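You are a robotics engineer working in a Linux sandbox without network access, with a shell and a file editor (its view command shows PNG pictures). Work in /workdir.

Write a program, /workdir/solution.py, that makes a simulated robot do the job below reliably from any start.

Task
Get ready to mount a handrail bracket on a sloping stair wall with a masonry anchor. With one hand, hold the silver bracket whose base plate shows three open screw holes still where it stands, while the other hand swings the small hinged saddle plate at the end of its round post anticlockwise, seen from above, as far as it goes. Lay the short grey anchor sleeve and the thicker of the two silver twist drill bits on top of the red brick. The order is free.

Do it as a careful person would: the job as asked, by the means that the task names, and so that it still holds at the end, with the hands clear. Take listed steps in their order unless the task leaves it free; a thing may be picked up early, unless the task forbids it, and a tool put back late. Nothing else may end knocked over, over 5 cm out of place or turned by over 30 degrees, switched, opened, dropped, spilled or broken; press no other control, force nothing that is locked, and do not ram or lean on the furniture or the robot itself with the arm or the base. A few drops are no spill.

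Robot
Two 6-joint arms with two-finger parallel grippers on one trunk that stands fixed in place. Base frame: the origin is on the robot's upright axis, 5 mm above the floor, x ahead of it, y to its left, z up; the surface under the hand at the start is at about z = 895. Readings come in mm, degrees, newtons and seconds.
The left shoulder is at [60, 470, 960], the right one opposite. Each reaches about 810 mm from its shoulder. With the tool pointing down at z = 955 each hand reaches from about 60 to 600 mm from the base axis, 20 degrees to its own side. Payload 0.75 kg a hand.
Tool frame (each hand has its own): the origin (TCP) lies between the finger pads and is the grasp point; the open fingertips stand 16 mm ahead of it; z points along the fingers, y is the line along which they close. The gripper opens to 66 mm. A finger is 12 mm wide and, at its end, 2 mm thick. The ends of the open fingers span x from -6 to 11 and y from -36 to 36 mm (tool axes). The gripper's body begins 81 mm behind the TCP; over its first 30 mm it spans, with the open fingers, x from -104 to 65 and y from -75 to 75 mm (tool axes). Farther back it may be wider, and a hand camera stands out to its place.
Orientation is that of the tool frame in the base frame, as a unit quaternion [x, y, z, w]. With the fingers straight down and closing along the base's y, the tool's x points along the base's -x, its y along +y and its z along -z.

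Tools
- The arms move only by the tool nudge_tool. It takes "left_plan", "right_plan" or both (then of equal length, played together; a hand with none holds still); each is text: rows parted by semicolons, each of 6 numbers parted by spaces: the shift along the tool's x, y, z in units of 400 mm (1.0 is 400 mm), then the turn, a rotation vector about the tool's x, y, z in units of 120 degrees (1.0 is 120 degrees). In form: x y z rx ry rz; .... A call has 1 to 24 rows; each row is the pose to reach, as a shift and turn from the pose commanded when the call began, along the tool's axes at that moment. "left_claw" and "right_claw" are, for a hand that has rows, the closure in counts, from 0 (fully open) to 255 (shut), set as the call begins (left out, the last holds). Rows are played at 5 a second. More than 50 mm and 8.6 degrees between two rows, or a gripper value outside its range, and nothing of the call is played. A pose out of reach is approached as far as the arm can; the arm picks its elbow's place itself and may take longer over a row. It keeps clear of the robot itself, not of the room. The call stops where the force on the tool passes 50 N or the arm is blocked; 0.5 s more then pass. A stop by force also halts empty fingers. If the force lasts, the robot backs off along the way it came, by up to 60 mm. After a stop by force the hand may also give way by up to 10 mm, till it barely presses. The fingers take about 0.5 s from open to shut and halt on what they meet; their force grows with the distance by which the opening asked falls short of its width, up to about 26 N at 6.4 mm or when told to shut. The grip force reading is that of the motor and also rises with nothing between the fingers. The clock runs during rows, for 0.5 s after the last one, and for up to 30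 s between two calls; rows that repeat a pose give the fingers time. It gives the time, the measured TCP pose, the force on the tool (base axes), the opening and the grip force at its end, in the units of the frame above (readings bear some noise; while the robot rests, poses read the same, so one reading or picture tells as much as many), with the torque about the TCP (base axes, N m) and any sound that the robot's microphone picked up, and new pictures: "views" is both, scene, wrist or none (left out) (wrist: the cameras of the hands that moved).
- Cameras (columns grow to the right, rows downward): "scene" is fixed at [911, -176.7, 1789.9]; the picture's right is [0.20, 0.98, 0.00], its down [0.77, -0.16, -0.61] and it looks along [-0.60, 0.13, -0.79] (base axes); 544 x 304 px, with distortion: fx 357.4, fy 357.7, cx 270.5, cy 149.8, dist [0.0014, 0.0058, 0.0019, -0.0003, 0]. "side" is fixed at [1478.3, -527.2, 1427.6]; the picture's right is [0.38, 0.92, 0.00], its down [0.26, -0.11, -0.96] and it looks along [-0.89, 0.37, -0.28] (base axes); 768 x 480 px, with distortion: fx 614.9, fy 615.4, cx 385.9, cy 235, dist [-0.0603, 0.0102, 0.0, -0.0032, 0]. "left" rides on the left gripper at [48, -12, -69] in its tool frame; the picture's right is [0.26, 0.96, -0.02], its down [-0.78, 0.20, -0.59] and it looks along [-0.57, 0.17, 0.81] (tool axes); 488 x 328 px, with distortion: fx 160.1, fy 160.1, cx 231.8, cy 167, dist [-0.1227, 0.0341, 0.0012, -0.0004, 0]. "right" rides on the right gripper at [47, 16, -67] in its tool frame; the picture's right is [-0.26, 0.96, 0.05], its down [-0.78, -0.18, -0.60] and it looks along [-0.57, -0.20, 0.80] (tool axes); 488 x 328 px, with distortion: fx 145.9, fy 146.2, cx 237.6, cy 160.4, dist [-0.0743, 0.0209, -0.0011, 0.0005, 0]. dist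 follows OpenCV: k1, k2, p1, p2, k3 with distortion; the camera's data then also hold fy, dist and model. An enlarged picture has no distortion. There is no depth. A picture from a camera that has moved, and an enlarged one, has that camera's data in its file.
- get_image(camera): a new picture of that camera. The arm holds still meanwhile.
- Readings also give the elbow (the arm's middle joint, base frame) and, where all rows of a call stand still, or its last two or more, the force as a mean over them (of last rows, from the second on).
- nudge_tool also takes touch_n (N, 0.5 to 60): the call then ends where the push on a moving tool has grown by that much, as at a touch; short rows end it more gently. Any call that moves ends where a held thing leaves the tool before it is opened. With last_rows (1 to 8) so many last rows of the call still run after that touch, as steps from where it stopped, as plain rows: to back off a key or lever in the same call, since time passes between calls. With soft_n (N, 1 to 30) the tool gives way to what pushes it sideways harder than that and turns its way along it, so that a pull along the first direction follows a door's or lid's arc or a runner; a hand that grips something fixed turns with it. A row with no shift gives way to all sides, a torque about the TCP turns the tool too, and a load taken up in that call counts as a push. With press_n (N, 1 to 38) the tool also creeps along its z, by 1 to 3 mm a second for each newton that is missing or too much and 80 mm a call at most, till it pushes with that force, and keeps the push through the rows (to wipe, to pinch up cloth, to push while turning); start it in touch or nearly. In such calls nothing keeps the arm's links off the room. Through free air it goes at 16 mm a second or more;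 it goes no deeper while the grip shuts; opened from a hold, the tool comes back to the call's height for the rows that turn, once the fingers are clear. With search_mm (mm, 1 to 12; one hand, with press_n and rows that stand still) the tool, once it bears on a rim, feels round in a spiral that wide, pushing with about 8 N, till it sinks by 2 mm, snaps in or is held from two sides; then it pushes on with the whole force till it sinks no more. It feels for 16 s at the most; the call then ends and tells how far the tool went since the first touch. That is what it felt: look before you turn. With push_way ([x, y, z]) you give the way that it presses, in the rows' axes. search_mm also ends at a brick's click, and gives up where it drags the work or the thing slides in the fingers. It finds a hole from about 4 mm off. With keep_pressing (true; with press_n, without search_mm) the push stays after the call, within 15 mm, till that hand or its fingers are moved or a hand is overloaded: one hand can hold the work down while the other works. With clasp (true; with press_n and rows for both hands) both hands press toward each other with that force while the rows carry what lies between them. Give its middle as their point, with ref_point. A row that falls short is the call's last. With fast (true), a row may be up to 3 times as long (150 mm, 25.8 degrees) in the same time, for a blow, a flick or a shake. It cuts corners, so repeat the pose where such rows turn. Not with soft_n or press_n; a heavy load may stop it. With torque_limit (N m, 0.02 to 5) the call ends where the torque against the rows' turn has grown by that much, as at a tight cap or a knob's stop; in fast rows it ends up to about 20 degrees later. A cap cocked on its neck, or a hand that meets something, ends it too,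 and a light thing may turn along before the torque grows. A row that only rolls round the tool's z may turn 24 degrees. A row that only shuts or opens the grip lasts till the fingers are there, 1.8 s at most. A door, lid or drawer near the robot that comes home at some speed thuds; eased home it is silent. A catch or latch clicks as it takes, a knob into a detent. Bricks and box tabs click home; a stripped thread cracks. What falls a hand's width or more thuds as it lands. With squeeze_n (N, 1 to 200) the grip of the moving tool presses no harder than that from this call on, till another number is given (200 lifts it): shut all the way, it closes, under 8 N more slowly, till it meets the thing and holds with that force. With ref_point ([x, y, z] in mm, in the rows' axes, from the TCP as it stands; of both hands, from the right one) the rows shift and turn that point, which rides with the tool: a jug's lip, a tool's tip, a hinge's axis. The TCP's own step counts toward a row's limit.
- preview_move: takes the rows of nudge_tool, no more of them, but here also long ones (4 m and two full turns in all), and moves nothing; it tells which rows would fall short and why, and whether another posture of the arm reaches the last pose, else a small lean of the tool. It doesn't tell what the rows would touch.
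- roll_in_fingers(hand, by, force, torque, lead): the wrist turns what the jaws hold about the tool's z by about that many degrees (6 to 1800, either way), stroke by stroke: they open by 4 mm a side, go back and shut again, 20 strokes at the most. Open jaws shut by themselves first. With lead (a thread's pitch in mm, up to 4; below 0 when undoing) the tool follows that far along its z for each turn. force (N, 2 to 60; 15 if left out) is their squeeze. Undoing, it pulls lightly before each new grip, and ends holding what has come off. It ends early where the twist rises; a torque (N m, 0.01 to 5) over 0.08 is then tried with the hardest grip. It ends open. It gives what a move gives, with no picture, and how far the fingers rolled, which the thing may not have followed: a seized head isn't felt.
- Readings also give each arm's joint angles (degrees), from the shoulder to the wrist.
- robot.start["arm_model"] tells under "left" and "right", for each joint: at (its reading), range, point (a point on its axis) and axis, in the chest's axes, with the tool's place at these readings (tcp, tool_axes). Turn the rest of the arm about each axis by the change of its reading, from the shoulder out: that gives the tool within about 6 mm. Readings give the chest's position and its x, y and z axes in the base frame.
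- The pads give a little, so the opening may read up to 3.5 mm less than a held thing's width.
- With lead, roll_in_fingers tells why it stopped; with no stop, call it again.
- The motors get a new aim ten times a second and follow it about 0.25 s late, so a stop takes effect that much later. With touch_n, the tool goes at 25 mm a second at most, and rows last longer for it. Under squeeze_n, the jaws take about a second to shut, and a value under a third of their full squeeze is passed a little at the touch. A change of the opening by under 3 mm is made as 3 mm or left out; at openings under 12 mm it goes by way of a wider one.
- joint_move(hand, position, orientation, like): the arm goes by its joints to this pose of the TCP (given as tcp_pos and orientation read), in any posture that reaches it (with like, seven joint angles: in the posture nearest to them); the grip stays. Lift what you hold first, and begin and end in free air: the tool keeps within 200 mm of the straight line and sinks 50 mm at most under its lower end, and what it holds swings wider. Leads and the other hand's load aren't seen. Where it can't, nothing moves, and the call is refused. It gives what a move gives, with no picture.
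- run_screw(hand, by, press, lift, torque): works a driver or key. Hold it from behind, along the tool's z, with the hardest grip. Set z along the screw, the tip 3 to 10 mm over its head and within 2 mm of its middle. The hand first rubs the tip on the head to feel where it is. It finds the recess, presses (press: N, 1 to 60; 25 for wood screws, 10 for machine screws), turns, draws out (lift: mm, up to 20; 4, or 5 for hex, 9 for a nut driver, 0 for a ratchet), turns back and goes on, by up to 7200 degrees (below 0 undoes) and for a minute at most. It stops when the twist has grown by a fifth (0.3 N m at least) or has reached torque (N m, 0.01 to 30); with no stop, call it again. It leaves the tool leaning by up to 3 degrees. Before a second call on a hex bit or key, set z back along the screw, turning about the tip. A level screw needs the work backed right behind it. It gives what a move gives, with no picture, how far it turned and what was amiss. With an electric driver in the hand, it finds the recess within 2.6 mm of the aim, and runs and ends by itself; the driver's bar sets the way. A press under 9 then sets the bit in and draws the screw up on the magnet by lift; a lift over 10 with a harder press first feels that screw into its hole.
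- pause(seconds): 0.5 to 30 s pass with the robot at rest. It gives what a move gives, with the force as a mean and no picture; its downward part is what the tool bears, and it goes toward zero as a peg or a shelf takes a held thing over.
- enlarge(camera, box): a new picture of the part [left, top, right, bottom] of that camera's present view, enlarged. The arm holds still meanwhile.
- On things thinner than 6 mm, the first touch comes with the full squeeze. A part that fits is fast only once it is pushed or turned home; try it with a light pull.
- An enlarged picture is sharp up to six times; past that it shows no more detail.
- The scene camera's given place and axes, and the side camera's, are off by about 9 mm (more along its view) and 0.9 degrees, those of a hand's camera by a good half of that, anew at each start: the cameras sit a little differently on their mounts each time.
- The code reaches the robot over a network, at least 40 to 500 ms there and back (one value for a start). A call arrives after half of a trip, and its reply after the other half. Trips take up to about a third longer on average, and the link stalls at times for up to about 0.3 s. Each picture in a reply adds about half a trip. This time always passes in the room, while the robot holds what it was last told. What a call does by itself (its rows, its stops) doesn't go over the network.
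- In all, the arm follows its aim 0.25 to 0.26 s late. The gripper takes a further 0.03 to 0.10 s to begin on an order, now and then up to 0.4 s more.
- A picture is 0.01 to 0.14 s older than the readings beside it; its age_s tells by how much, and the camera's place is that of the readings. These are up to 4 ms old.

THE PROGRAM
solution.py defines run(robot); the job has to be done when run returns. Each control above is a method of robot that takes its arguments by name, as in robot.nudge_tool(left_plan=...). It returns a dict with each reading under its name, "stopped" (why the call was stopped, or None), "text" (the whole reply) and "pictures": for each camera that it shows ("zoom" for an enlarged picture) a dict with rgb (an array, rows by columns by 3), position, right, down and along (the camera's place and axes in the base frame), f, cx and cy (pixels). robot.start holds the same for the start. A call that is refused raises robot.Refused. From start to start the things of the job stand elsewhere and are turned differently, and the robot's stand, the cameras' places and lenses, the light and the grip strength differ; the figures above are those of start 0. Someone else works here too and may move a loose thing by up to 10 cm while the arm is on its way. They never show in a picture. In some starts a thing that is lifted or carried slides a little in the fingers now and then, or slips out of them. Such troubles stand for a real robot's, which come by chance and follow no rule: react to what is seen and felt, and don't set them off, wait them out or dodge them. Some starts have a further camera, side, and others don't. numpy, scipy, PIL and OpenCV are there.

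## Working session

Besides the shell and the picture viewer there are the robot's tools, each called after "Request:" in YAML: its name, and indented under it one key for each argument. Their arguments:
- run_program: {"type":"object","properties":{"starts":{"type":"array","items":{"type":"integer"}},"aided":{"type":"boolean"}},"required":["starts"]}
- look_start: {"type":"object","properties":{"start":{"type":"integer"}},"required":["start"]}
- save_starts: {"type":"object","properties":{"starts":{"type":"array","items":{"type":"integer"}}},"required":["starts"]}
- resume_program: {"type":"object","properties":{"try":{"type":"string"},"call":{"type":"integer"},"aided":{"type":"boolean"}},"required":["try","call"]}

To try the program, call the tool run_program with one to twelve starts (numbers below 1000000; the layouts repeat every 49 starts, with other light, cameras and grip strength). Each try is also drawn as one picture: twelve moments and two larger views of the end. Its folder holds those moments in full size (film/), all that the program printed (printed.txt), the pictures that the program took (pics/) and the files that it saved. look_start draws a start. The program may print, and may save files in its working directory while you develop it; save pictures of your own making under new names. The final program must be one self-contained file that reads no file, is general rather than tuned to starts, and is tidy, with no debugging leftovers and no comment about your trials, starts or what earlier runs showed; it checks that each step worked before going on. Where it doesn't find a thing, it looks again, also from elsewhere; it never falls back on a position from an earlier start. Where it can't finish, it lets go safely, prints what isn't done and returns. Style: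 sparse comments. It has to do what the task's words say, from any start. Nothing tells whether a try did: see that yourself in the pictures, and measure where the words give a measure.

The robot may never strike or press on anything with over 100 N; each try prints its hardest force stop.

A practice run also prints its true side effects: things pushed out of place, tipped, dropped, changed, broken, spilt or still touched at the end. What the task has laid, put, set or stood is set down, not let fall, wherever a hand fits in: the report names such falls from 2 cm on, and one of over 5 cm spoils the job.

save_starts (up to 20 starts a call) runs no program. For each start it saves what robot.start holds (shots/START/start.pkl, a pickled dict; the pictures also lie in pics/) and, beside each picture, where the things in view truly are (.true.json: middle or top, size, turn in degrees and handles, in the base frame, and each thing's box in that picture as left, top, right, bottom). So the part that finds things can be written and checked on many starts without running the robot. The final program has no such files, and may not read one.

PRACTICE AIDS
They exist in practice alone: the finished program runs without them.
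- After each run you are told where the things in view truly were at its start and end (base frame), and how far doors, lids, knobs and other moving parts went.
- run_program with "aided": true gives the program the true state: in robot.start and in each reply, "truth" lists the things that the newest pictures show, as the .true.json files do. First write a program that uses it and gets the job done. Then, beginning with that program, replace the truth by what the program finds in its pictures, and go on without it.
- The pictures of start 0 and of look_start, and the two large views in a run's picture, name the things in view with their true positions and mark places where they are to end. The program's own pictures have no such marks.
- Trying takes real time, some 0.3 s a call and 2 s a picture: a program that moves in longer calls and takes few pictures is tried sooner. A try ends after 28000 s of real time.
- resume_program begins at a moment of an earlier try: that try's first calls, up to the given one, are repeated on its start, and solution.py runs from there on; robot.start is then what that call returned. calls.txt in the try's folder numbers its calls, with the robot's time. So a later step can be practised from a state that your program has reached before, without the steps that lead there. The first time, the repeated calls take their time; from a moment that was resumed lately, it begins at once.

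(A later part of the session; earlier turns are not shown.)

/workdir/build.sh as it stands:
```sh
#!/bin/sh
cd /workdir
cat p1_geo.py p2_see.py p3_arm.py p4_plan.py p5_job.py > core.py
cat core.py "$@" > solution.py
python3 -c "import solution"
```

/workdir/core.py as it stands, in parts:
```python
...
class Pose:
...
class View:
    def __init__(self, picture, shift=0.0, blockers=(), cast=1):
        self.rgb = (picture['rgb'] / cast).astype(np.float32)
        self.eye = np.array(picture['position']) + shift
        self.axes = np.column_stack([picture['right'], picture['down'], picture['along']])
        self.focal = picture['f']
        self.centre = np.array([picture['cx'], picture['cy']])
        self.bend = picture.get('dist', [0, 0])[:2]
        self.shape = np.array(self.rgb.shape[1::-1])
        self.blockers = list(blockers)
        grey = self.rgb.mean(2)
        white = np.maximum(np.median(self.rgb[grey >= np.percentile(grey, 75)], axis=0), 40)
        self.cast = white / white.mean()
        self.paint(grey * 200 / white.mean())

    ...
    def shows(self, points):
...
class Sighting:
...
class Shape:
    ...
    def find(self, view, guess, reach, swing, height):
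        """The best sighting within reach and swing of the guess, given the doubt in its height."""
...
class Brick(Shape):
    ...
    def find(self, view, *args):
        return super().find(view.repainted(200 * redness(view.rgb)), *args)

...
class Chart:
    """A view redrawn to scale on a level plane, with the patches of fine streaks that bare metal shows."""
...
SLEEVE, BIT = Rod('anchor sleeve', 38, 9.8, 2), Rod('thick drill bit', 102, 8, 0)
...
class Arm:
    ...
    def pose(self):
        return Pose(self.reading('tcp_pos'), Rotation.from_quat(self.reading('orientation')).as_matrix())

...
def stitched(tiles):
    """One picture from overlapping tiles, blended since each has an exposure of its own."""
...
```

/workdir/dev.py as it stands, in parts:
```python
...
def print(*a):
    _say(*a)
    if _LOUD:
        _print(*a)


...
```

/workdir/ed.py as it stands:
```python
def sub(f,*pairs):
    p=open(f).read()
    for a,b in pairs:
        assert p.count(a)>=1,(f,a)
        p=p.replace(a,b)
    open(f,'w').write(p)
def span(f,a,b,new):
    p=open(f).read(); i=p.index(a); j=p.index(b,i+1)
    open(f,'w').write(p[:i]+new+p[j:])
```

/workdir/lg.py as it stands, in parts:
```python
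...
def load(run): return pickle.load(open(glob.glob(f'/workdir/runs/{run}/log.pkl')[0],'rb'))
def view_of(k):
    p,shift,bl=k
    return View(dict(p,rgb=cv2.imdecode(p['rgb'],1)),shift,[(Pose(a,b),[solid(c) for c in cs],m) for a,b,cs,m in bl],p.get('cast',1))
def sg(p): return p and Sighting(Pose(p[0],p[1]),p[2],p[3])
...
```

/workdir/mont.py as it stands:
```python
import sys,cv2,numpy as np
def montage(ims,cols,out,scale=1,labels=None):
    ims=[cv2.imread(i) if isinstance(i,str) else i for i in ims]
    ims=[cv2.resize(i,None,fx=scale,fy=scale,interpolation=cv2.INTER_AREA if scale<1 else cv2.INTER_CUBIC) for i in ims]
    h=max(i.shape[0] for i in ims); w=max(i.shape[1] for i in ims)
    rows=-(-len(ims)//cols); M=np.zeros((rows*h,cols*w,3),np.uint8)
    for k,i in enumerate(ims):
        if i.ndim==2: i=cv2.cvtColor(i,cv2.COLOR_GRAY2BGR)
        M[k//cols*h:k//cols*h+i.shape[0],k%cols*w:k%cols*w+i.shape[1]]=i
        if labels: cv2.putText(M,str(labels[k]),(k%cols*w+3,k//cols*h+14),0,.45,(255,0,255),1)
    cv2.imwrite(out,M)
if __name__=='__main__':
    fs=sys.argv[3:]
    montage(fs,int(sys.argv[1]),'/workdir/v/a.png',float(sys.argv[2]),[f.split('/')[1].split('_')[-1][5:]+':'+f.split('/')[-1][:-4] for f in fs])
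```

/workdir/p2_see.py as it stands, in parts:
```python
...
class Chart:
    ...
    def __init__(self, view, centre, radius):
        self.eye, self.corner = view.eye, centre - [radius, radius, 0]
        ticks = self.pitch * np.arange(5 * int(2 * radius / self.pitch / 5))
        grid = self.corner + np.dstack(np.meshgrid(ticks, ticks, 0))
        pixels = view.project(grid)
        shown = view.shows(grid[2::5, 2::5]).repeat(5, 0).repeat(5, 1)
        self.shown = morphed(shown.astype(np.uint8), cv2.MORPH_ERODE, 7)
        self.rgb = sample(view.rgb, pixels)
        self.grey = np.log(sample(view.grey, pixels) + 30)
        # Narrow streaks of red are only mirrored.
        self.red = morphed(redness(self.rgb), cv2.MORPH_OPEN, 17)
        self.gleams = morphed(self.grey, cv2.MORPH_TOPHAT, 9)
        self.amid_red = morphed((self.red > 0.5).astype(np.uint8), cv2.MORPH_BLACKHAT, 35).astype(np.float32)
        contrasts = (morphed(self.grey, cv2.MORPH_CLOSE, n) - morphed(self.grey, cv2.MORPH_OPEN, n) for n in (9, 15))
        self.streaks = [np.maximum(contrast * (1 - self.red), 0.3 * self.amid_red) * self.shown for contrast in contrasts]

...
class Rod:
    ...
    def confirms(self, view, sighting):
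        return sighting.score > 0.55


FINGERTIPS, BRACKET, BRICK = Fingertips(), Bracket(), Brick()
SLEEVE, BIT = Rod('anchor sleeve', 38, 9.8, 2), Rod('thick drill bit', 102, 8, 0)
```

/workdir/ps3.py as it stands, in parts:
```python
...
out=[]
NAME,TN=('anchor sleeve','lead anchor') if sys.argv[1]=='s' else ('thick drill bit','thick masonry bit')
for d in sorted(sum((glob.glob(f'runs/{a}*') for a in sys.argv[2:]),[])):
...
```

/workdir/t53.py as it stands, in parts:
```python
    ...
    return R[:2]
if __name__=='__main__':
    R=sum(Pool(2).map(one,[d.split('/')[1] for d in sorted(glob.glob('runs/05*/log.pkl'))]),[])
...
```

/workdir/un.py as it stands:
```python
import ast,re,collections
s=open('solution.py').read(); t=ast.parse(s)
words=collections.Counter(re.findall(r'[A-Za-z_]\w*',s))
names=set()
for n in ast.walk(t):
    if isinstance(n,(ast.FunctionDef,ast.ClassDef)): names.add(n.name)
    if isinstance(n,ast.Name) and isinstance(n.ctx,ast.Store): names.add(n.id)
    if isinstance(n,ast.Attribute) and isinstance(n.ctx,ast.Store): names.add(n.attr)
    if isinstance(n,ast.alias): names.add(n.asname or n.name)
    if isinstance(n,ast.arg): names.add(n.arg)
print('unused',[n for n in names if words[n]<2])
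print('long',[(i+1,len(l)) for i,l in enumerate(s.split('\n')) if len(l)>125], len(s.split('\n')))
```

View /workdir/v/a.png

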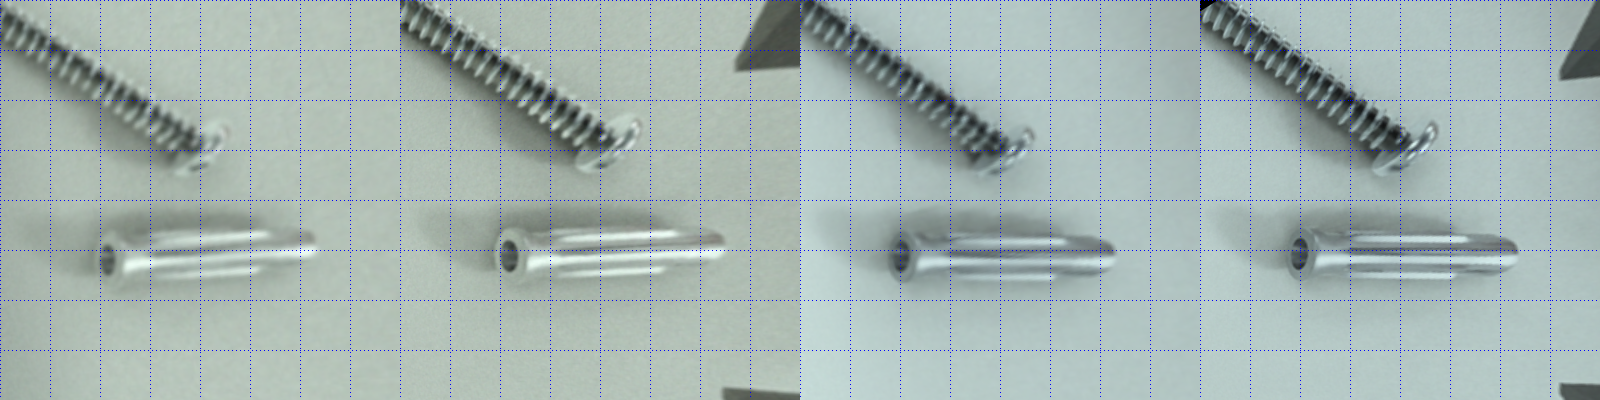

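```bash
cd /workdir && cat > t55.py <<'E'
import json,glob
from core import *
fs=sorted(glob.glob('runs/054_start392/pics/*zoom.json'))
groups=[]
for f in fs:
    j=json.load(open(f)); n=int(f[-13:-10])
    j['rgb']=cv2.imread(f[:-4]+'png')[...,::-1]
    key=(tuple(j['position']),round(j['f']/40))
    if groups and groups[-1][0][0]==key[0] and abs(groups[-1][0][1]-key[1])<=1 and n==groups[-1][2]+1: groups[-1][1].append(j); groups[-1][2]=n
    else: groups.append([key,[j],n])
if __name__=='__main__':
    top=np.array([609,237,960.]); ims=[]
    for key,t,n in groups:
        if 325<n<356 or n>615:
            v=View(stitched(t)); 
            if not v.shows(top[None])[0]: continue
            s=SLEEVE.find(v,Sighting(Pose(top),on_red=True),100,180,8)
            print(n,len(t),np.round(key[0]),round(s.score,2),np.round(s.pose.place))
            if len(t)>3:
                c=Chart(v,top+5*Z,70); ims.append(np.vstack([np.clip(c.rgb,0,255),np.dstack([c.amid_red*255,c.red*255,c.streaks[1]*500]).clip(0,255)]).astype(np.uint8))
    cv2.imwrite('v/a.png',np.hstack(ims[:3]+ims[-1:])[...,::-1])
E
python3 t55.py
```

```text
348 1 [ 757.  491. 1672.] 0.26 [623. 244. 960.]
350 1 [ 757.  491. 1672.] 0.42 [617. 242. 960.]
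352 1 [ 757.  491. 1672.] 0.31 [611. 243. 960.]
619 4 [ 377.  320. 1244.] 0.48 [554. 239. 960.]
623 4 [ 377.  320. 1244.] 0.0 [609. 237. 960.]
625 1 [ 757.  491. 1672.] 0.24 [624. 244. 960.]
626 1 [ 757.  491. 1672.] 0.0 [609. 237. 960.]
627 1 [ 757.  491. 1672.] 0.5 [616. 242. 960.]
628 1 [ 757.  491. 1672.] 0.0 [609. 237. 960.]
629 1 [ 757.  491. 1672.] 0.81 [613. 242. 960.]
635 4 [ 377.  318. 1247.] 0.0 [609. 237. 960.]
637 2 [ 377.  318. 1247.] 0.0 [609. 237. 960.]
```

View /workdir/v/a.png

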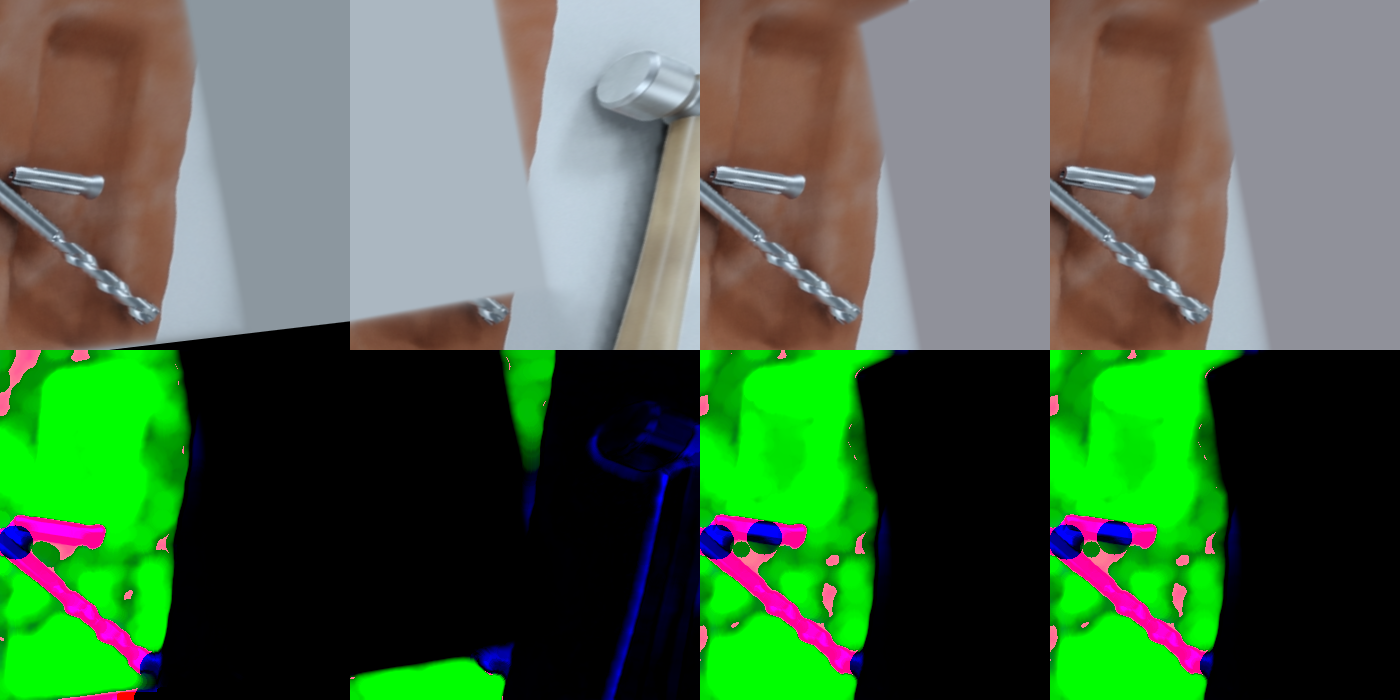

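```bash
cd /workdir && cat > t56.py <<'E'
from lg import *
from multiprocessing import Pool
def one(d):
    try: L=load(d)
    except Exception: return []
    R=[];T={}
    for e in L:
        if e[0]=='call': T.update({t['name']:t for t in e[4].get('truth') or []})
        if e[0]=='find' and e[2] in('thick drill bit','anchor sleeve') and 'brick' in T and 'lead anchor' in T and e[4][0][2]>T['brick']['centre'][2]+10:
            v=view_of(e[3]); g=replace(sg(e[4]),on_red=True)
            for rod,n in ((SLEEVE,'lead anchor'),(BIT,'thick masonry bit')):
                on=T[n]['centre'][2]>T['brick']['centre'][2]+20
                R.append((n[:4],bool(on),round(float(rod.find(v,g,100,180,8).score),2),d))
    return R
if __name__=='__main__':
    R=sum(Pool(2).map(one,[d.split('/')[1] for d in sorted(glob.glob('runs/0[3-5]*/log.pkl'))]),[])
    for n in('lead','thic'):
        a=sorted(r[2] for r in R if r[0]==n and r[1]); b=sorted(r[2] for r in R if r[0]==n and not r[1])
        print(n,len(a),a[:14],len(b),b[-12:])
E
time python3 t56.py
```

```text
lead 190 [0.0, 0.0, 0.0, 0.0, 0.0, 0.0, 0.0, 0.0, 0.0, 0.0, 0.0, 0.0, 0.0, 0.06] 150 [0.0, 0.0, 0.0, 0.0, 0.0, 0.0, 0.0, 0.0, 0.0, 0.0, 0.0, 0.0]
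thic 334 [0.5, 0.5, 0.5, 0.5, 0.5, 0.5, 0.5, 0.5, 0.5, 0.5, 0.5, 0.5, 0.85, 0.88] 6 [0.0, 0.0, 0.0, 0.0, 0.0, 0.0]
real	3m39.320s
user	7m9.099s
sys	0m4.587s
```

```bash
cd /workdir && cat > t57.py <<'E'
from lg import *
from multiprocessing import Pool
def one(d):
    try: L=load(d)
    except Exception: return []
    R=[];T={}
    for e in L:
        if e[0]=='call': T.update({t['name']:t for t in e[4].get('truth') or []})
        if e[0]=='find' and e[2] in('thick drill bit','anchor sleeve') and 'brick' in T and 'lead anchor' in T and e[4][0][2]>T['brick']['centre'][2]+10 and T['lead anchor']['centre'][2]>T['brick']['centre'][2]+20:
            v=view_of(e[3]); g=replace(sg(e[4]),on_red=True)
            s=SLEEVE.find(v,g,100,180,8).score
            if s<.55:
                c=Chart(v,g.pose.place+5*Z,110)
                im=cv2.resize(np.vstack([np.clip(c.rgb,0,255),np.dstack([c.amid_red*255,c.red*255,c.shown*128]).clip(0,255)]).astype(np.uint8),(180,360),interpolation=cv2.INTER_AREA)
                R.append((d,e[1],e[2][:3],round(float(s),2),im))
    return R
if __name__=='__main__':
    R=sum(Pool(2).map(one,[d.split('/')[1] for d in sorted(glob.glob('runs/0[3-5]*/log.pkl'))]),[])
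    print([r[:4] for r in R]); pickle.dump(R,open('t57.pkl','wb'))
    U=list({r[0]:r for r in R}.values())
    cv2.imwrite('v/a.png',np.hstack([r[4] for r in U[:9]])[...,::-1])
E
time python3 t57.py
```

```text
[('034_start107', 271, 'thi', 0.0), ('034_start107', 274, 'anc', 0.0), ('035_start116', 295, 'thi', 0.0), ('038_start116', 196, 'thi', 0.06), ('042_start170', 325, 'thi', 0.0), ('042_start170', 330, 'anc', 0.0), ('050_start249', 238, 'thi', 0.0), ('050_start249', 243, 'anc', 0.0), ('050_start254', 317, 'thi', 0.0), ('050_start254', 319, 'anc', 0.0), ('052_start267', 244, 'thi', 0.0), ('052_start267', 246, 'anc', 0.0), ('052_start268', 300, 'thi', 0.0), ('052_start268', 302, 'anc', 0.0)]
real	1m1.731s
user	1m59.921s
sys	0m1.715s
```

View /workdir/v/a.png

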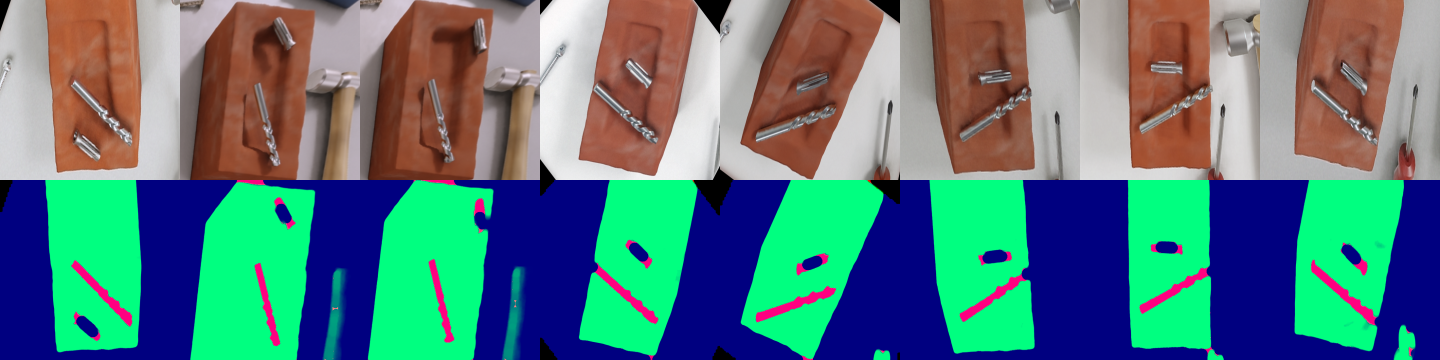

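```bash
cd /workdir && PYTHONPATH=. python3 - <<'E'
from ed import *
sub('p2_see.py',('cv2.MORPH_BLACKHAT, 35)','cv2.MORPH_BLACKHAT, 47)'),('return sighting.score > 0.55','return sighting.score > (0.2 if sighting.on_red else 0.55)'))
E
./build.sh; python3 t55.py; time python3 t56.py
```

```text
348 1 [ 757.  491. 1672.] 0.08 [614. 243. 960.]
350 1 [ 757.  491. 1672.] 0.42 [617. 242. 960.]
352 1 [ 757.  491. 1672.] 0.3 [611. 243. 960.]
619 4 [ 377.  320. 1244.] 0.18 [554. 241. 960.]
623 4 [ 377.  320. 1244.] 0.0 [609. 237. 960.]
625 1 [ 757.  491. 1672.] 0.01 [613. 243. 960.]
626 1 [ 757.  491. 1672.] 0.0 [609. 237. 960.]
627 1 [ 757.  491. 1672.] 0.5 [616. 243. 960.]
628 1 [ 757.  491. 1672.] 0.0 [609. 237. 960.]
629 1 [ 757.  491. 1672.] 0.81 [613. 242. 960.]
635 4 [ 377.  318. 1247.] 0.0 [609. 237. 960.]
637 2 [ 377.  318. 1247.] 0.0 [609. 237. 960.]
lead 190 [0.94, 0.94, 0.95, 0.95, 0.96, 0.96, 0.96, 0.96, 0.96, 0.96, 0.96, 0.96, 0.96, 0.96] 150 [0.0, 0.0, 0.0, 0.0, 0.0, 0.0, 0.0, 0.0, 0.0, 0.0, 0.0, 0.0]
thic 334 [0.5, 0.5, 0.5, 0.5, 0.5, 0.5, 0.5, 0.5, 0.5, 0.5, 0.5, 0.5, 0.86, 0.88] 6 [0.0, 0.0, 0.0, 0.0, 0.0, 0.0]
real	3m26.073s
user	6m44.229s
sys	0m3.842s
```

```bash
cd /workdir && ./build.sh dev.py
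```

```text
(no output)
```

Request:
run_program:
  starts: [401,290,291,292,293]
  aided: true

```text
start 401: the program ran to its end; ended at 323 s after 298 calls; force stops 0; side effects: none; picture: runs/055_start401/film.png
truly, at the start (base frame, mm): bare handrail bracket middle [458.0, 111.0, 941.0], turned 120.0 degrees; bracket saddle middle [401.0, 77.0, 970.0], turned to -0.0 degrees (shut -40.0, open 40.0); lead anchor middle [570.0, 209.0, 909.0], turned -122.0 degrees; brick middle [703.0, 161.0, 937.0], turned -94.0 degrees; thick masonry bit middle [596.0, 180.0, 908.0], turned -38.0 degrees; pointed pan-head screw middle [570.0, 255.0, 908.0], turned 19.0 degrees; concrete screw middle [605.0, -107.0, 908.0], turned -77.0 degrees; concrete screw middle [603.0, -125.0, 908.0], turned -68.0 degrees; concrete screw middle [606.0, -116.0, 908.0], turned -73.0 degrees; machine screw middle [616.0, -4.0, 908.0], turned 59.0 degrees; thin masonry bit middle [596.0, -227.0, 907.0], turned -69.0 degrees; machine screw middle [626.0, 18.0, 908.0], turned 77.0 degrees; drill speed slider middle [482.0, -434.0, 1147.0], slid to 0.0 (shut 0.0, open 12.0); hammer drill middle [489.0, -432.0, 1045.0], turned 106.0 degrees; drill direction switch middle [504.0, -428.0, 1084.0], slid to -0.0 (shut -5.0, open 5.0); drill trigger middle [522.0, -423.0, 1066.0], slid to -0.0 (shut 0.0, open 8.0)
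truly, at the end (base frame, mm): bare handrail bracket middle [459.0, 111.0, 941.0], turned 122.0 degrees; bracket saddle middle [405.0, 74.0, 970.0], turned to 40.0 degrees (shut -40.0, open 40.0); lead anchor middle [699.0, 144.0, 974.0], turned -109.0 degrees; brick middle [703.0, 161.0, 937.0], turned -94.0 degrees; thick masonry bit middle [710.0, 191.0, 973.0], turned -124.0 degrees; drill speed slider middle [482.0, -434.0, 1147.0], slid to 0.0 (shut 0.0, open 12.0); hammer drill middle [489.0, -432.0, 1045.0], turned 106.0 degrees; drill trigger middle [522.0, -423.0, 1066.0], slid to -0.0 (shut 0.0, open 8.0); drill mode collar middle [545.0, -417.0, 1114.0], turned to 45.0 degrees (shut 0.0, open 90.0); drill chuck middle [576.0, -408.0, 1114.0], turned to 0.0 degrees (shut 0.0, open 150.0); battery pack middle [511.0, -426.0, 929.0], turned 106.0 degrees; pack release button middle [567.0, -410.0, 924.0], turned to -0.0 degrees (shut 0.0, open 12.0)
truly, parts that move: bracket saddle turns from -40 (shut) to 40 (open) degrees: -0 at the start, -0 to 40 on the way, 40 at the end; drill speed slider slides from 0 (shut) to 12 (open) mm: 0 at the start, 0 to 0 on the way, 0 at the end; drill direction switch slides from -5 (shut) to 5 (open) mm: -0 at the start, -0 to -0 on the way, -0 at the end; drill trigger slides from 0 (shut) to 8 (open) mm: -0 at the start, -0 to -0 on the way, -0 at the end; drill mode collar turns from 0 (shut) to 90 (open) degrees: 45 at the start, 45 to 45 on the way, 45 at the end; drill chuck turns from 0 (shut) to 150 (open) degrees: 0 at the start, 0 to 0 on the way, 0 at the end; pack release button turns from 0 (shut) to 12 (open) degrees: -0 at the start, -0 to -0 on the way, -0 at the end

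start 290: the program ran to its end; ended at 279 s after 248 calls; force stops 0; side effects: none; picture: runs/055_start290/film.png
truly, at the start (base frame, mm): bare handrail bracket middle [348.0, -4.0, 943.0], turned 117.0 degrees; bracket saddle middle [289.0, -34.0, 972.0], turned to -0.0 degrees (shut -40.0, open 40.0); lead anchor middle [460.0, 161.0, 910.0], turned -116.0 degrees; brick middle [602.0, 148.0, 938.0], turned -70.0 degrees; thick masonry bit middle [489.0, 135.0, 910.0], turned -32.0 degrees; pointed pan-head screw middle [455.0, 207.0, 910.0], turned 25.0 degrees; machine screw middle [528.0, -46.0, 910.0], turned 65.0 degrees; concrete screw middle [528.0, -149.0, 910.0], turned -71.0 degrees; concrete screw middle [529.0, -158.0, 910.0], turned -67.0 degrees; concrete screw middle [528.0, -167.0, 910.0], turned -62.0 degrees; machine screw middle [536.0, -23.0, 910.0], turned 83.0 degrees; thin masonry bit middle [531.0, -270.0, 908.0], turned -63.0 degrees; drill chuck middle [531.0, -415.0, 1116.0], turned to 0.0 degrees (shut 0.0, open 150.0); drill mode collar middle [505.0, -436.0, 1116.0], turned to 45.0 degrees (shut 0.0, open 90.0); bracket cover plate middle [638.0, -141.0, 909.0], turned 7.0 degrees; drill trigger middle [487.0, -451.0, 1068.0], slid to -0.0 (shut 0.0, open 8.0)
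truly, at the end (base frame, mm): bare handrail bracket middle [348.0, -2.0, 943.0], turned 119.0 degrees; bracket saddle middle [293.0, -36.0, 972.0], turned to 40.0 degrees (shut -40.0, open 40.0); lead anchor middle [602.0, 123.0, 976.0], turned -114.0 degrees; brick middle [602.0, 148.0, 938.0], turned -70.0 degrees; thick masonry bit middle [587.0, 185.0, 975.0], turned -115.0 degrees; drill speed slider middle [455.0, -477.0, 1149.0], slid to 0.0 (shut 0.0, open 12.0); hammer drill middle [461.0, -472.0, 1046.0], turned 129.0 degrees; drill mode collar middle [505.0, -436.0, 1116.0], turned to 45.0 degrees (shut 0.0, open 90.0); drill trigger middle [487.0, -451.0, 1068.0], slid to -0.0 (shut 0.0, open 8.0); drill chuck middle [531.0, -415.0, 1116.0], turned to 0.0 degrees (shut 0.0, open 150.0); battery pack middle [478.0, -458.0, 931.0], turned 129.0 degrees; pointed pan-head screw middle [455.0, 207.0, 910.0], turned 25.0 degrees; pack release button middle [523.0, -421.0, 925.0], turned to -0.0 degrees (shut 0.0, open 12.0); thin masonry bit middle [531.0, -270.0, 908.0], turned -63.0 degrees; concrete screw middle [528.0, -167.0, 910.0], turned -62.0 degrees; concrete screw middle [529.0, -158.0, 910.0], turned -67.0 degrees
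truly, parts that move: bracket saddle turns from -40 (shut) to 40 (open) degrees: -0 at the start, -0 to 40 on the way, 40 at the end; drill chuck turns from 0 (shut) to 150 (open) degrees: 0 at the start, 0 to 0 on the way, 0 at the end; drill mode collar turns from 0 (shut) to 90 (open) degrees: 45 at the start, 45 to 45 on the way, 45 at the end; drill trigger slides from 0 (shut) to 8 (open) mm: -0 at the start, -0 to -0 on the way, -0 at the end; pack release button turns from 0 (shut) to 12 (open) degrees: -0 at the start, -0 to -0 on the way, -0 at the end; drill speed slider slides from 0 (shut) to 12 (open) mm: 0 at the start, 0 to 0 on the way, 0 at the end

start 291: the program ran to its end; ended at 378 s after 286 calls; force stops 0; side effects: none; picture: runs/055_start291/film.png
truly, at the start (base frame, mm): bare handrail bracket middle [290.0, -109.0, 944.0], turned -161.0 degrees; bracket saddle middle [312.0, -172.0, 973.0], turned to 0.0 degrees (shut -40.0, open 40.0); lead anchor middle [446.0, -20.0, 912.0], turned -117.0 degrees; brick middle [595.0, -28.0, 940.0], turned 97.0 degrees; thick masonry bit middle [475.0, -47.0, 911.0], turned -33.0 degrees; blow-out pump middle [352.0, 431.0, 928.0], turned -178.0 degrees; hole brush middle [462.0, 456.0, 915.0], turned -177.0 degrees; pump plunger middle [345.0, 649.0, 928.0], slid to -0.0 (shut 0.0, open 90.0); machine screw middle [511.0, -228.0, 911.0], turned 64.0 degrees; machine screw middle [519.0, -205.0, 911.0], turned 82.0 degrees; concrete screw middle [510.0, -331.0, 912.0], turned -72.0 degrees; concrete screw middle [511.0, -340.0, 912.0], turned -67.0 degrees; concrete screw middle [510.0, -350.0, 912.0], turned -63.0 degrees; pointed pan-head screw middle [441.0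, 26.0, 912.0], turned 25.0 degrees; concrete block middle [622.0, 440.0, 952.0], turned 90.0 degrees; thin masonry bit middle [512.0, -452.0, 910.0], turned -63.0 degrees
truly, at the end (base frame, mm): bare handrail bracket middle [290.0, -109.0, 944.0], turned -159.0 degrees; bracket saddle middle [316.0, -168.0, 973.0], turned to 40.0 degrees (shut -40.0, open 40.0); lead anchor middle [591.0, 11.0, 977.0], turned -112.0 degrees; brick middle [595.0, -27.0, 940.0], turned 97.0 degrees; thick masonry bit middle [607.0, -60.0, 976.0], turned -52.0 degrees; blow-out pump middle [352.0, 431.0, 928.0], turned -178.0 degrees; pump plunger middle [345.0, 649.0, 928.0], slid to -0.0 (shut 0.0, open 90.0); hole brush middle [462.0, 456.0, 915.0], turned -177.0 degrees; drill speed slider middle [428.0, -675.0, 1150.0], slid to 0.0 (shut 0.0, open 12.0); concrete screw middle [510.0, -331.0, 912.0], turned -72.0 degrees; concrete screw middle [510.0, -350.0, 912.0], turned -63.0 degrees; concrete screw middle [511.0, -340.0, 912.0], turned -67.0 degrees; hammer drill middle [435.0, -673.0, 1048.0], turned 100.0 degrees; drill direction switch middle [450.0, -671.0, 1088.0], slid to -0.0 (shut -5.0, open 5.0); machine screw middle [511.0, -228.0, 911.0], turned 64.0 degrees; drill mode collar middle [492.0, -664.0, 1117.0], turned to 45.0 degrees (shut 0.0, open 90.0)
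truly, parts that move: bracket saddle turns from -40 (shut) to 40 (open) degrees: 0 at the start, 0 to 40 on the way, 40 at the end; pump plunger slides from 0 (shut) to 90 (open) mm: -0 at the start, -0 to -0 on the way, -0 at the end; drill speed slider slides from 0 (shut) to 12 (open) mm: 0 at the start, 0 to 0 on the way, 0 at the end; drill mode collar turns from 0 (shut) to 90 (open) degrees: 45 at the start, 45 to 45 on the way, 45 at the end; drill trigger slides from 0 (shut) to 8 (open) mm: -0 at the start, -0 to -0 on the way, -0 at the end; drill direction switch slides from -5 (shut) to 5 (open) mm: -0 at the start, -0 to -0 on the way, -0 at the end

start 292: the program ran to its end; ended at 318 s after 308 calls; force stops 0; side effects: none; picture: runs/055_start292/film.png
truly, at the start (base frame, mm): bare handrail bracket middle [397.0, 143.0, 947.0], turned 162.0 degrees; bracket saddle middle [376.0, 80.0, 976.0], turned to -0.0 degrees (shut -40.0, open 40.0); lead anchor middle [463.0, 243.0, 915.0], turned -111.0 degrees; brick middle [622.0, 240.0, 942.0], turned 104.0 degrees; thick masonry bit middle [494.0, 220.0, 914.0], turned -27.0 degrees; drill speed slider middle [519.0, -410.0, 1153.0], slid to 0.0 (shut 0.0, open 12.0); hammer drill middle [522.0, -403.0, 1050.0], turned 161.0 degrees; drill direction switch middle [526.0, -388.0, 1090.0], slid to -0.0 (shut -5.0, open 5.0); drill trigger middle [532.0, -371.0, 1072.0], slid to -0.0 (shut 0.0, open 8.0); pointed pan-head screw middle [454.0, 288.0, 914.0], turned 31.0 degrees; drill mode collar middle [540.0, -348.0, 1120.0], turned to 45.0 degrees (shut 0.0, open 90.0); drill chuck middle [551.0, -317.0, 1120.0], turned to 0.0 degrees (shut 0.0, open 150.0); battery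 pack middle [529.0, -381.0, 935.0], turned 161.0 degrees; safety goggles middle [500.0, -604.0, 944.0], turned 111.0 degrees; pack release button middle [548.0, -326.0, 929.0], turned to -0.0 degrees (shut 0.0, open 12.0); machine screw middle [556.0, 68.0, 914.0], turned 89.0 degrees
truly, at the end (base frame, mm): bare handrail bracket middle [396.0, 143.0, 947.0], turned 163.0 degrees; bracket saddle middle [380.0, 79.0, 976.0], turned to 40.0 degrees (shut -40.0, open 40.0); lead anchor middle [627.0, 200.0, 980.0], turned -134.0 degrees; brick middle [619.0, 238.0, 942.0], turned 103.0 degrees; thick masonry bit middle [610.0, 259.0, 979.0], turned 132.0 degrees; drill speed slider middle [519.0, -410.0, 1153.0], slid to 0.0 (shut 0.0, open 12.0); drill mode collar middle [540.0, -348.0, 1120.0], turned to 45.0 degrees (shut 0.0, open 90.0); drill direction switch middle [526.0, -388.0, 1090.0], slid to -0.0 (shut -5.0, open 5.0); hammer drill middle [522.0, -403.0, 1050.0], turned 161.0 degrees; drill chuck middle [551.0, -317.0, 1120.0], turned to 0.0 degrees (shut 0.0, open 150.0); drill trigger middle [532.0, -371.0, 1072.0], slid to -0.0 (shut 0.0, open 8.0); pointed pan-head screw middle [454.0, 288.0, 914.0], turned 31.0 degrees; battery pack middle [529.0, -381.0, 935.0], turned 161.0 degrees; pack release button middle [548.0, -326.0, 929.0], turned to -0.0 degrees (shut 0.0, open 12.0)
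truly, parts that move: bracket saddle turns from -40 (shut) to 40 (open) degrees: -0 at the start, -0 to 40 on the way, 40 at the end; drill speed slider slides from 0 (shut) to 12 (open) mm: 0 at the start, 0 to 0 on the way, 0 at the end; drill direction switch slides from -5 (shut) to 5 (open) mm: -0 at the start, -0 to -0 on the way, -0 at the end; drill trigger slides from 0 (shut) to 8 (open) mm: -0 at the start, -0 to -0 on the way, -0 at the end; drill mode collar turns from 0 (shut) to 90 (open) degrees: 45 at the start, 45 to 45 on the way, 45 at the end; drill chuck turns from 0 (shut) to 150 (open) degrees: 0 at the start, 0 to 0 on the way, 0 at the end; pack release button turns from 0 (shut) to 12 (open) degrees: -0 at the start, -0 to -0 on the way, -0 at the end

start 293: the program ran to its end; ended at 272 s after 241 calls; force stops 0; side effects: none; picture: runs/055_start293/film.png
truly, at the start (base frame, mm): bare handrail bracket middle [306.0, 178.0, 945.0], turned -100.0 degrees; bracket saddle middle [371.0, 166.0, 974.0], turned to -0.0 degrees (shut -40.0, open 40.0); lead anchor middle [428.0, 287.0, 913.0], turned -113.0 degrees; brick middle [577.0, 272.0, 941.0], turned 110.0 degrees; thick masonry bit middle [459.0, 262.0, 912.0], turned -29.0 degrees; drill speed slider middle [451.0, -369.0, 1152.0], slid to 0.0 (shut 0.0, open 12.0); hammer drill middle [458.0, -368.0, 1049.0], turned 92.0 degrees; drill direction switch middle [473.0, -368.0, 1089.0], slid to -0.0 (shut -5.0, open 5.0); drill trigger middle [491.0, -367.0, 1071.0], slid to -0.0 (shut 0.0, open 8.0); drill mode collar middle [516.0, -367.0, 1118.0], turned to 45.0 degrees (shut 0.0, open 90.0); drill chuck middle [548.0, -366.0, 1118.0], turned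 to 0.0 degrees (shut 0.0, open 150.0); safety goggles middle [428.0, -562.0, 945.0], turned 109.0 degrees; pointed pan-head screw middle [421.0, 332.0, 913.0], turned 28.0 degrees; battery pack middle [481.0, -368.0, 933.0], turned 92.0 degrees; pack release button middle [539.0, -366.0, 928.0], turned to -0.0 degrees (shut 0.0, open 12.0); cross-head screwdriver middle [654.0, 477.0, 922.0], turned -175.0 degrees
truly, at the end (base frame, mm): bare handrail bracket middle [304.0, 177.0, 945.0], turned -98.0 degrees; bracket saddle middle [369.0, 171.0, 974.0], turned to 40.0 degrees (shut -40.0, open 40.0); lead anchor middle [583.0, 260.0, 978.0], turned -114.0 degrees; brick middle [577.0, 272.0, 941.0], turned 110.0 degrees; thick masonry bit middle [567.0, 301.0, 977.0], turned -115.0 degrees; drill speed slider middle [451.0, -369.0, 1152.0], slid to 0.0 (shut 0.0, open 12.0); hammer drill middle [458.0, -368.0, 1049.0], turned 92.0 degrees; drill direction switch middle [473.0, -368.0, 1089.0], slid to -0.0 (shut -5.0, open 5.0); drill trigger middle [491.0, -367.0, 1071.0], slid to -0.0 (shut 0.0, open 8.0); drill mode collar middle [516.0, -367.0, 1118.0], turned to 45.0 degrees (shut 0.0, open 90.0); drill chuck middle [548.0, -366.0, 1118.0], turned to 0.0 degrees (shut 0.0, open 150.0); pointed pan-head screw middle [421.0, 332.0, 913.0], turned 28.0 degrees; battery pack middle [481.0, -368.0, 933.0], turned 92.0 degrees; safety goggles middle [428.0, -562.0, 945.0], turned 109.0 degrees; pack release button middle [539.0, -366.0, 928.0], turned to -0.0 degrees (shut 0.0, open 12.0)
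truly, parts that move: bracket saddle turns from -40 (shut) to 40 (open) degrees: -0 at the start, -0 to 40 on the way, 40 at the end; drill speed slider slides from 0 (shut) to 12 (open) mm: 0 at the start, 0 to 0 on the way, 0 at the end; drill direction switch slides from -5 (shut) to 5 (open) mm: -0 at the start, -0 to -0 on the way, -0 at the end; drill trigger slides from 0 (shut) to 8 (open) mm: -0 at the start, -0 to -0 on the way, -0 at the end; drill mode collar turns from 0 (shut) to 90 (open) degrees: 45 at the start, 45 to 45 on the way, 45 at the end; drill chuck turns from 0 (shut) to 150 (open) degrees: 0 at the start, 0 to 0 on the way, 0 at the end; pack release button turns from 0 (shut) to 12 (open) degrees: -0 at the start, -0 to -0 on the way, -0 at the end
```

```bash
cd /workdir && ./build.sh && python3 un.py; grep -n "truth\|pickle\|open(" solution.py; wc -l solution.py; diff solution.py good_054.py
```

```text
unused ['run', '__call__', '__matmul__']
long [(799, 126)] 1623
1622 solution.py
603c603
<         self.amid_red = morphed((self.red > 0.5).astype(np.uint8), cv2.MORPH_BLACKHAT, 47).astype(np.float32)
---
>         self.amid_red = morphed((self.red > 0.5).astype(np.uint8), cv2.MORPH_BLACKHAT, 35).astype(np.float32)
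735c735
<         return sighting.score > (0.2 if sighting.on_red else 0.55)
---
>         return sighting.score > 0.55
```

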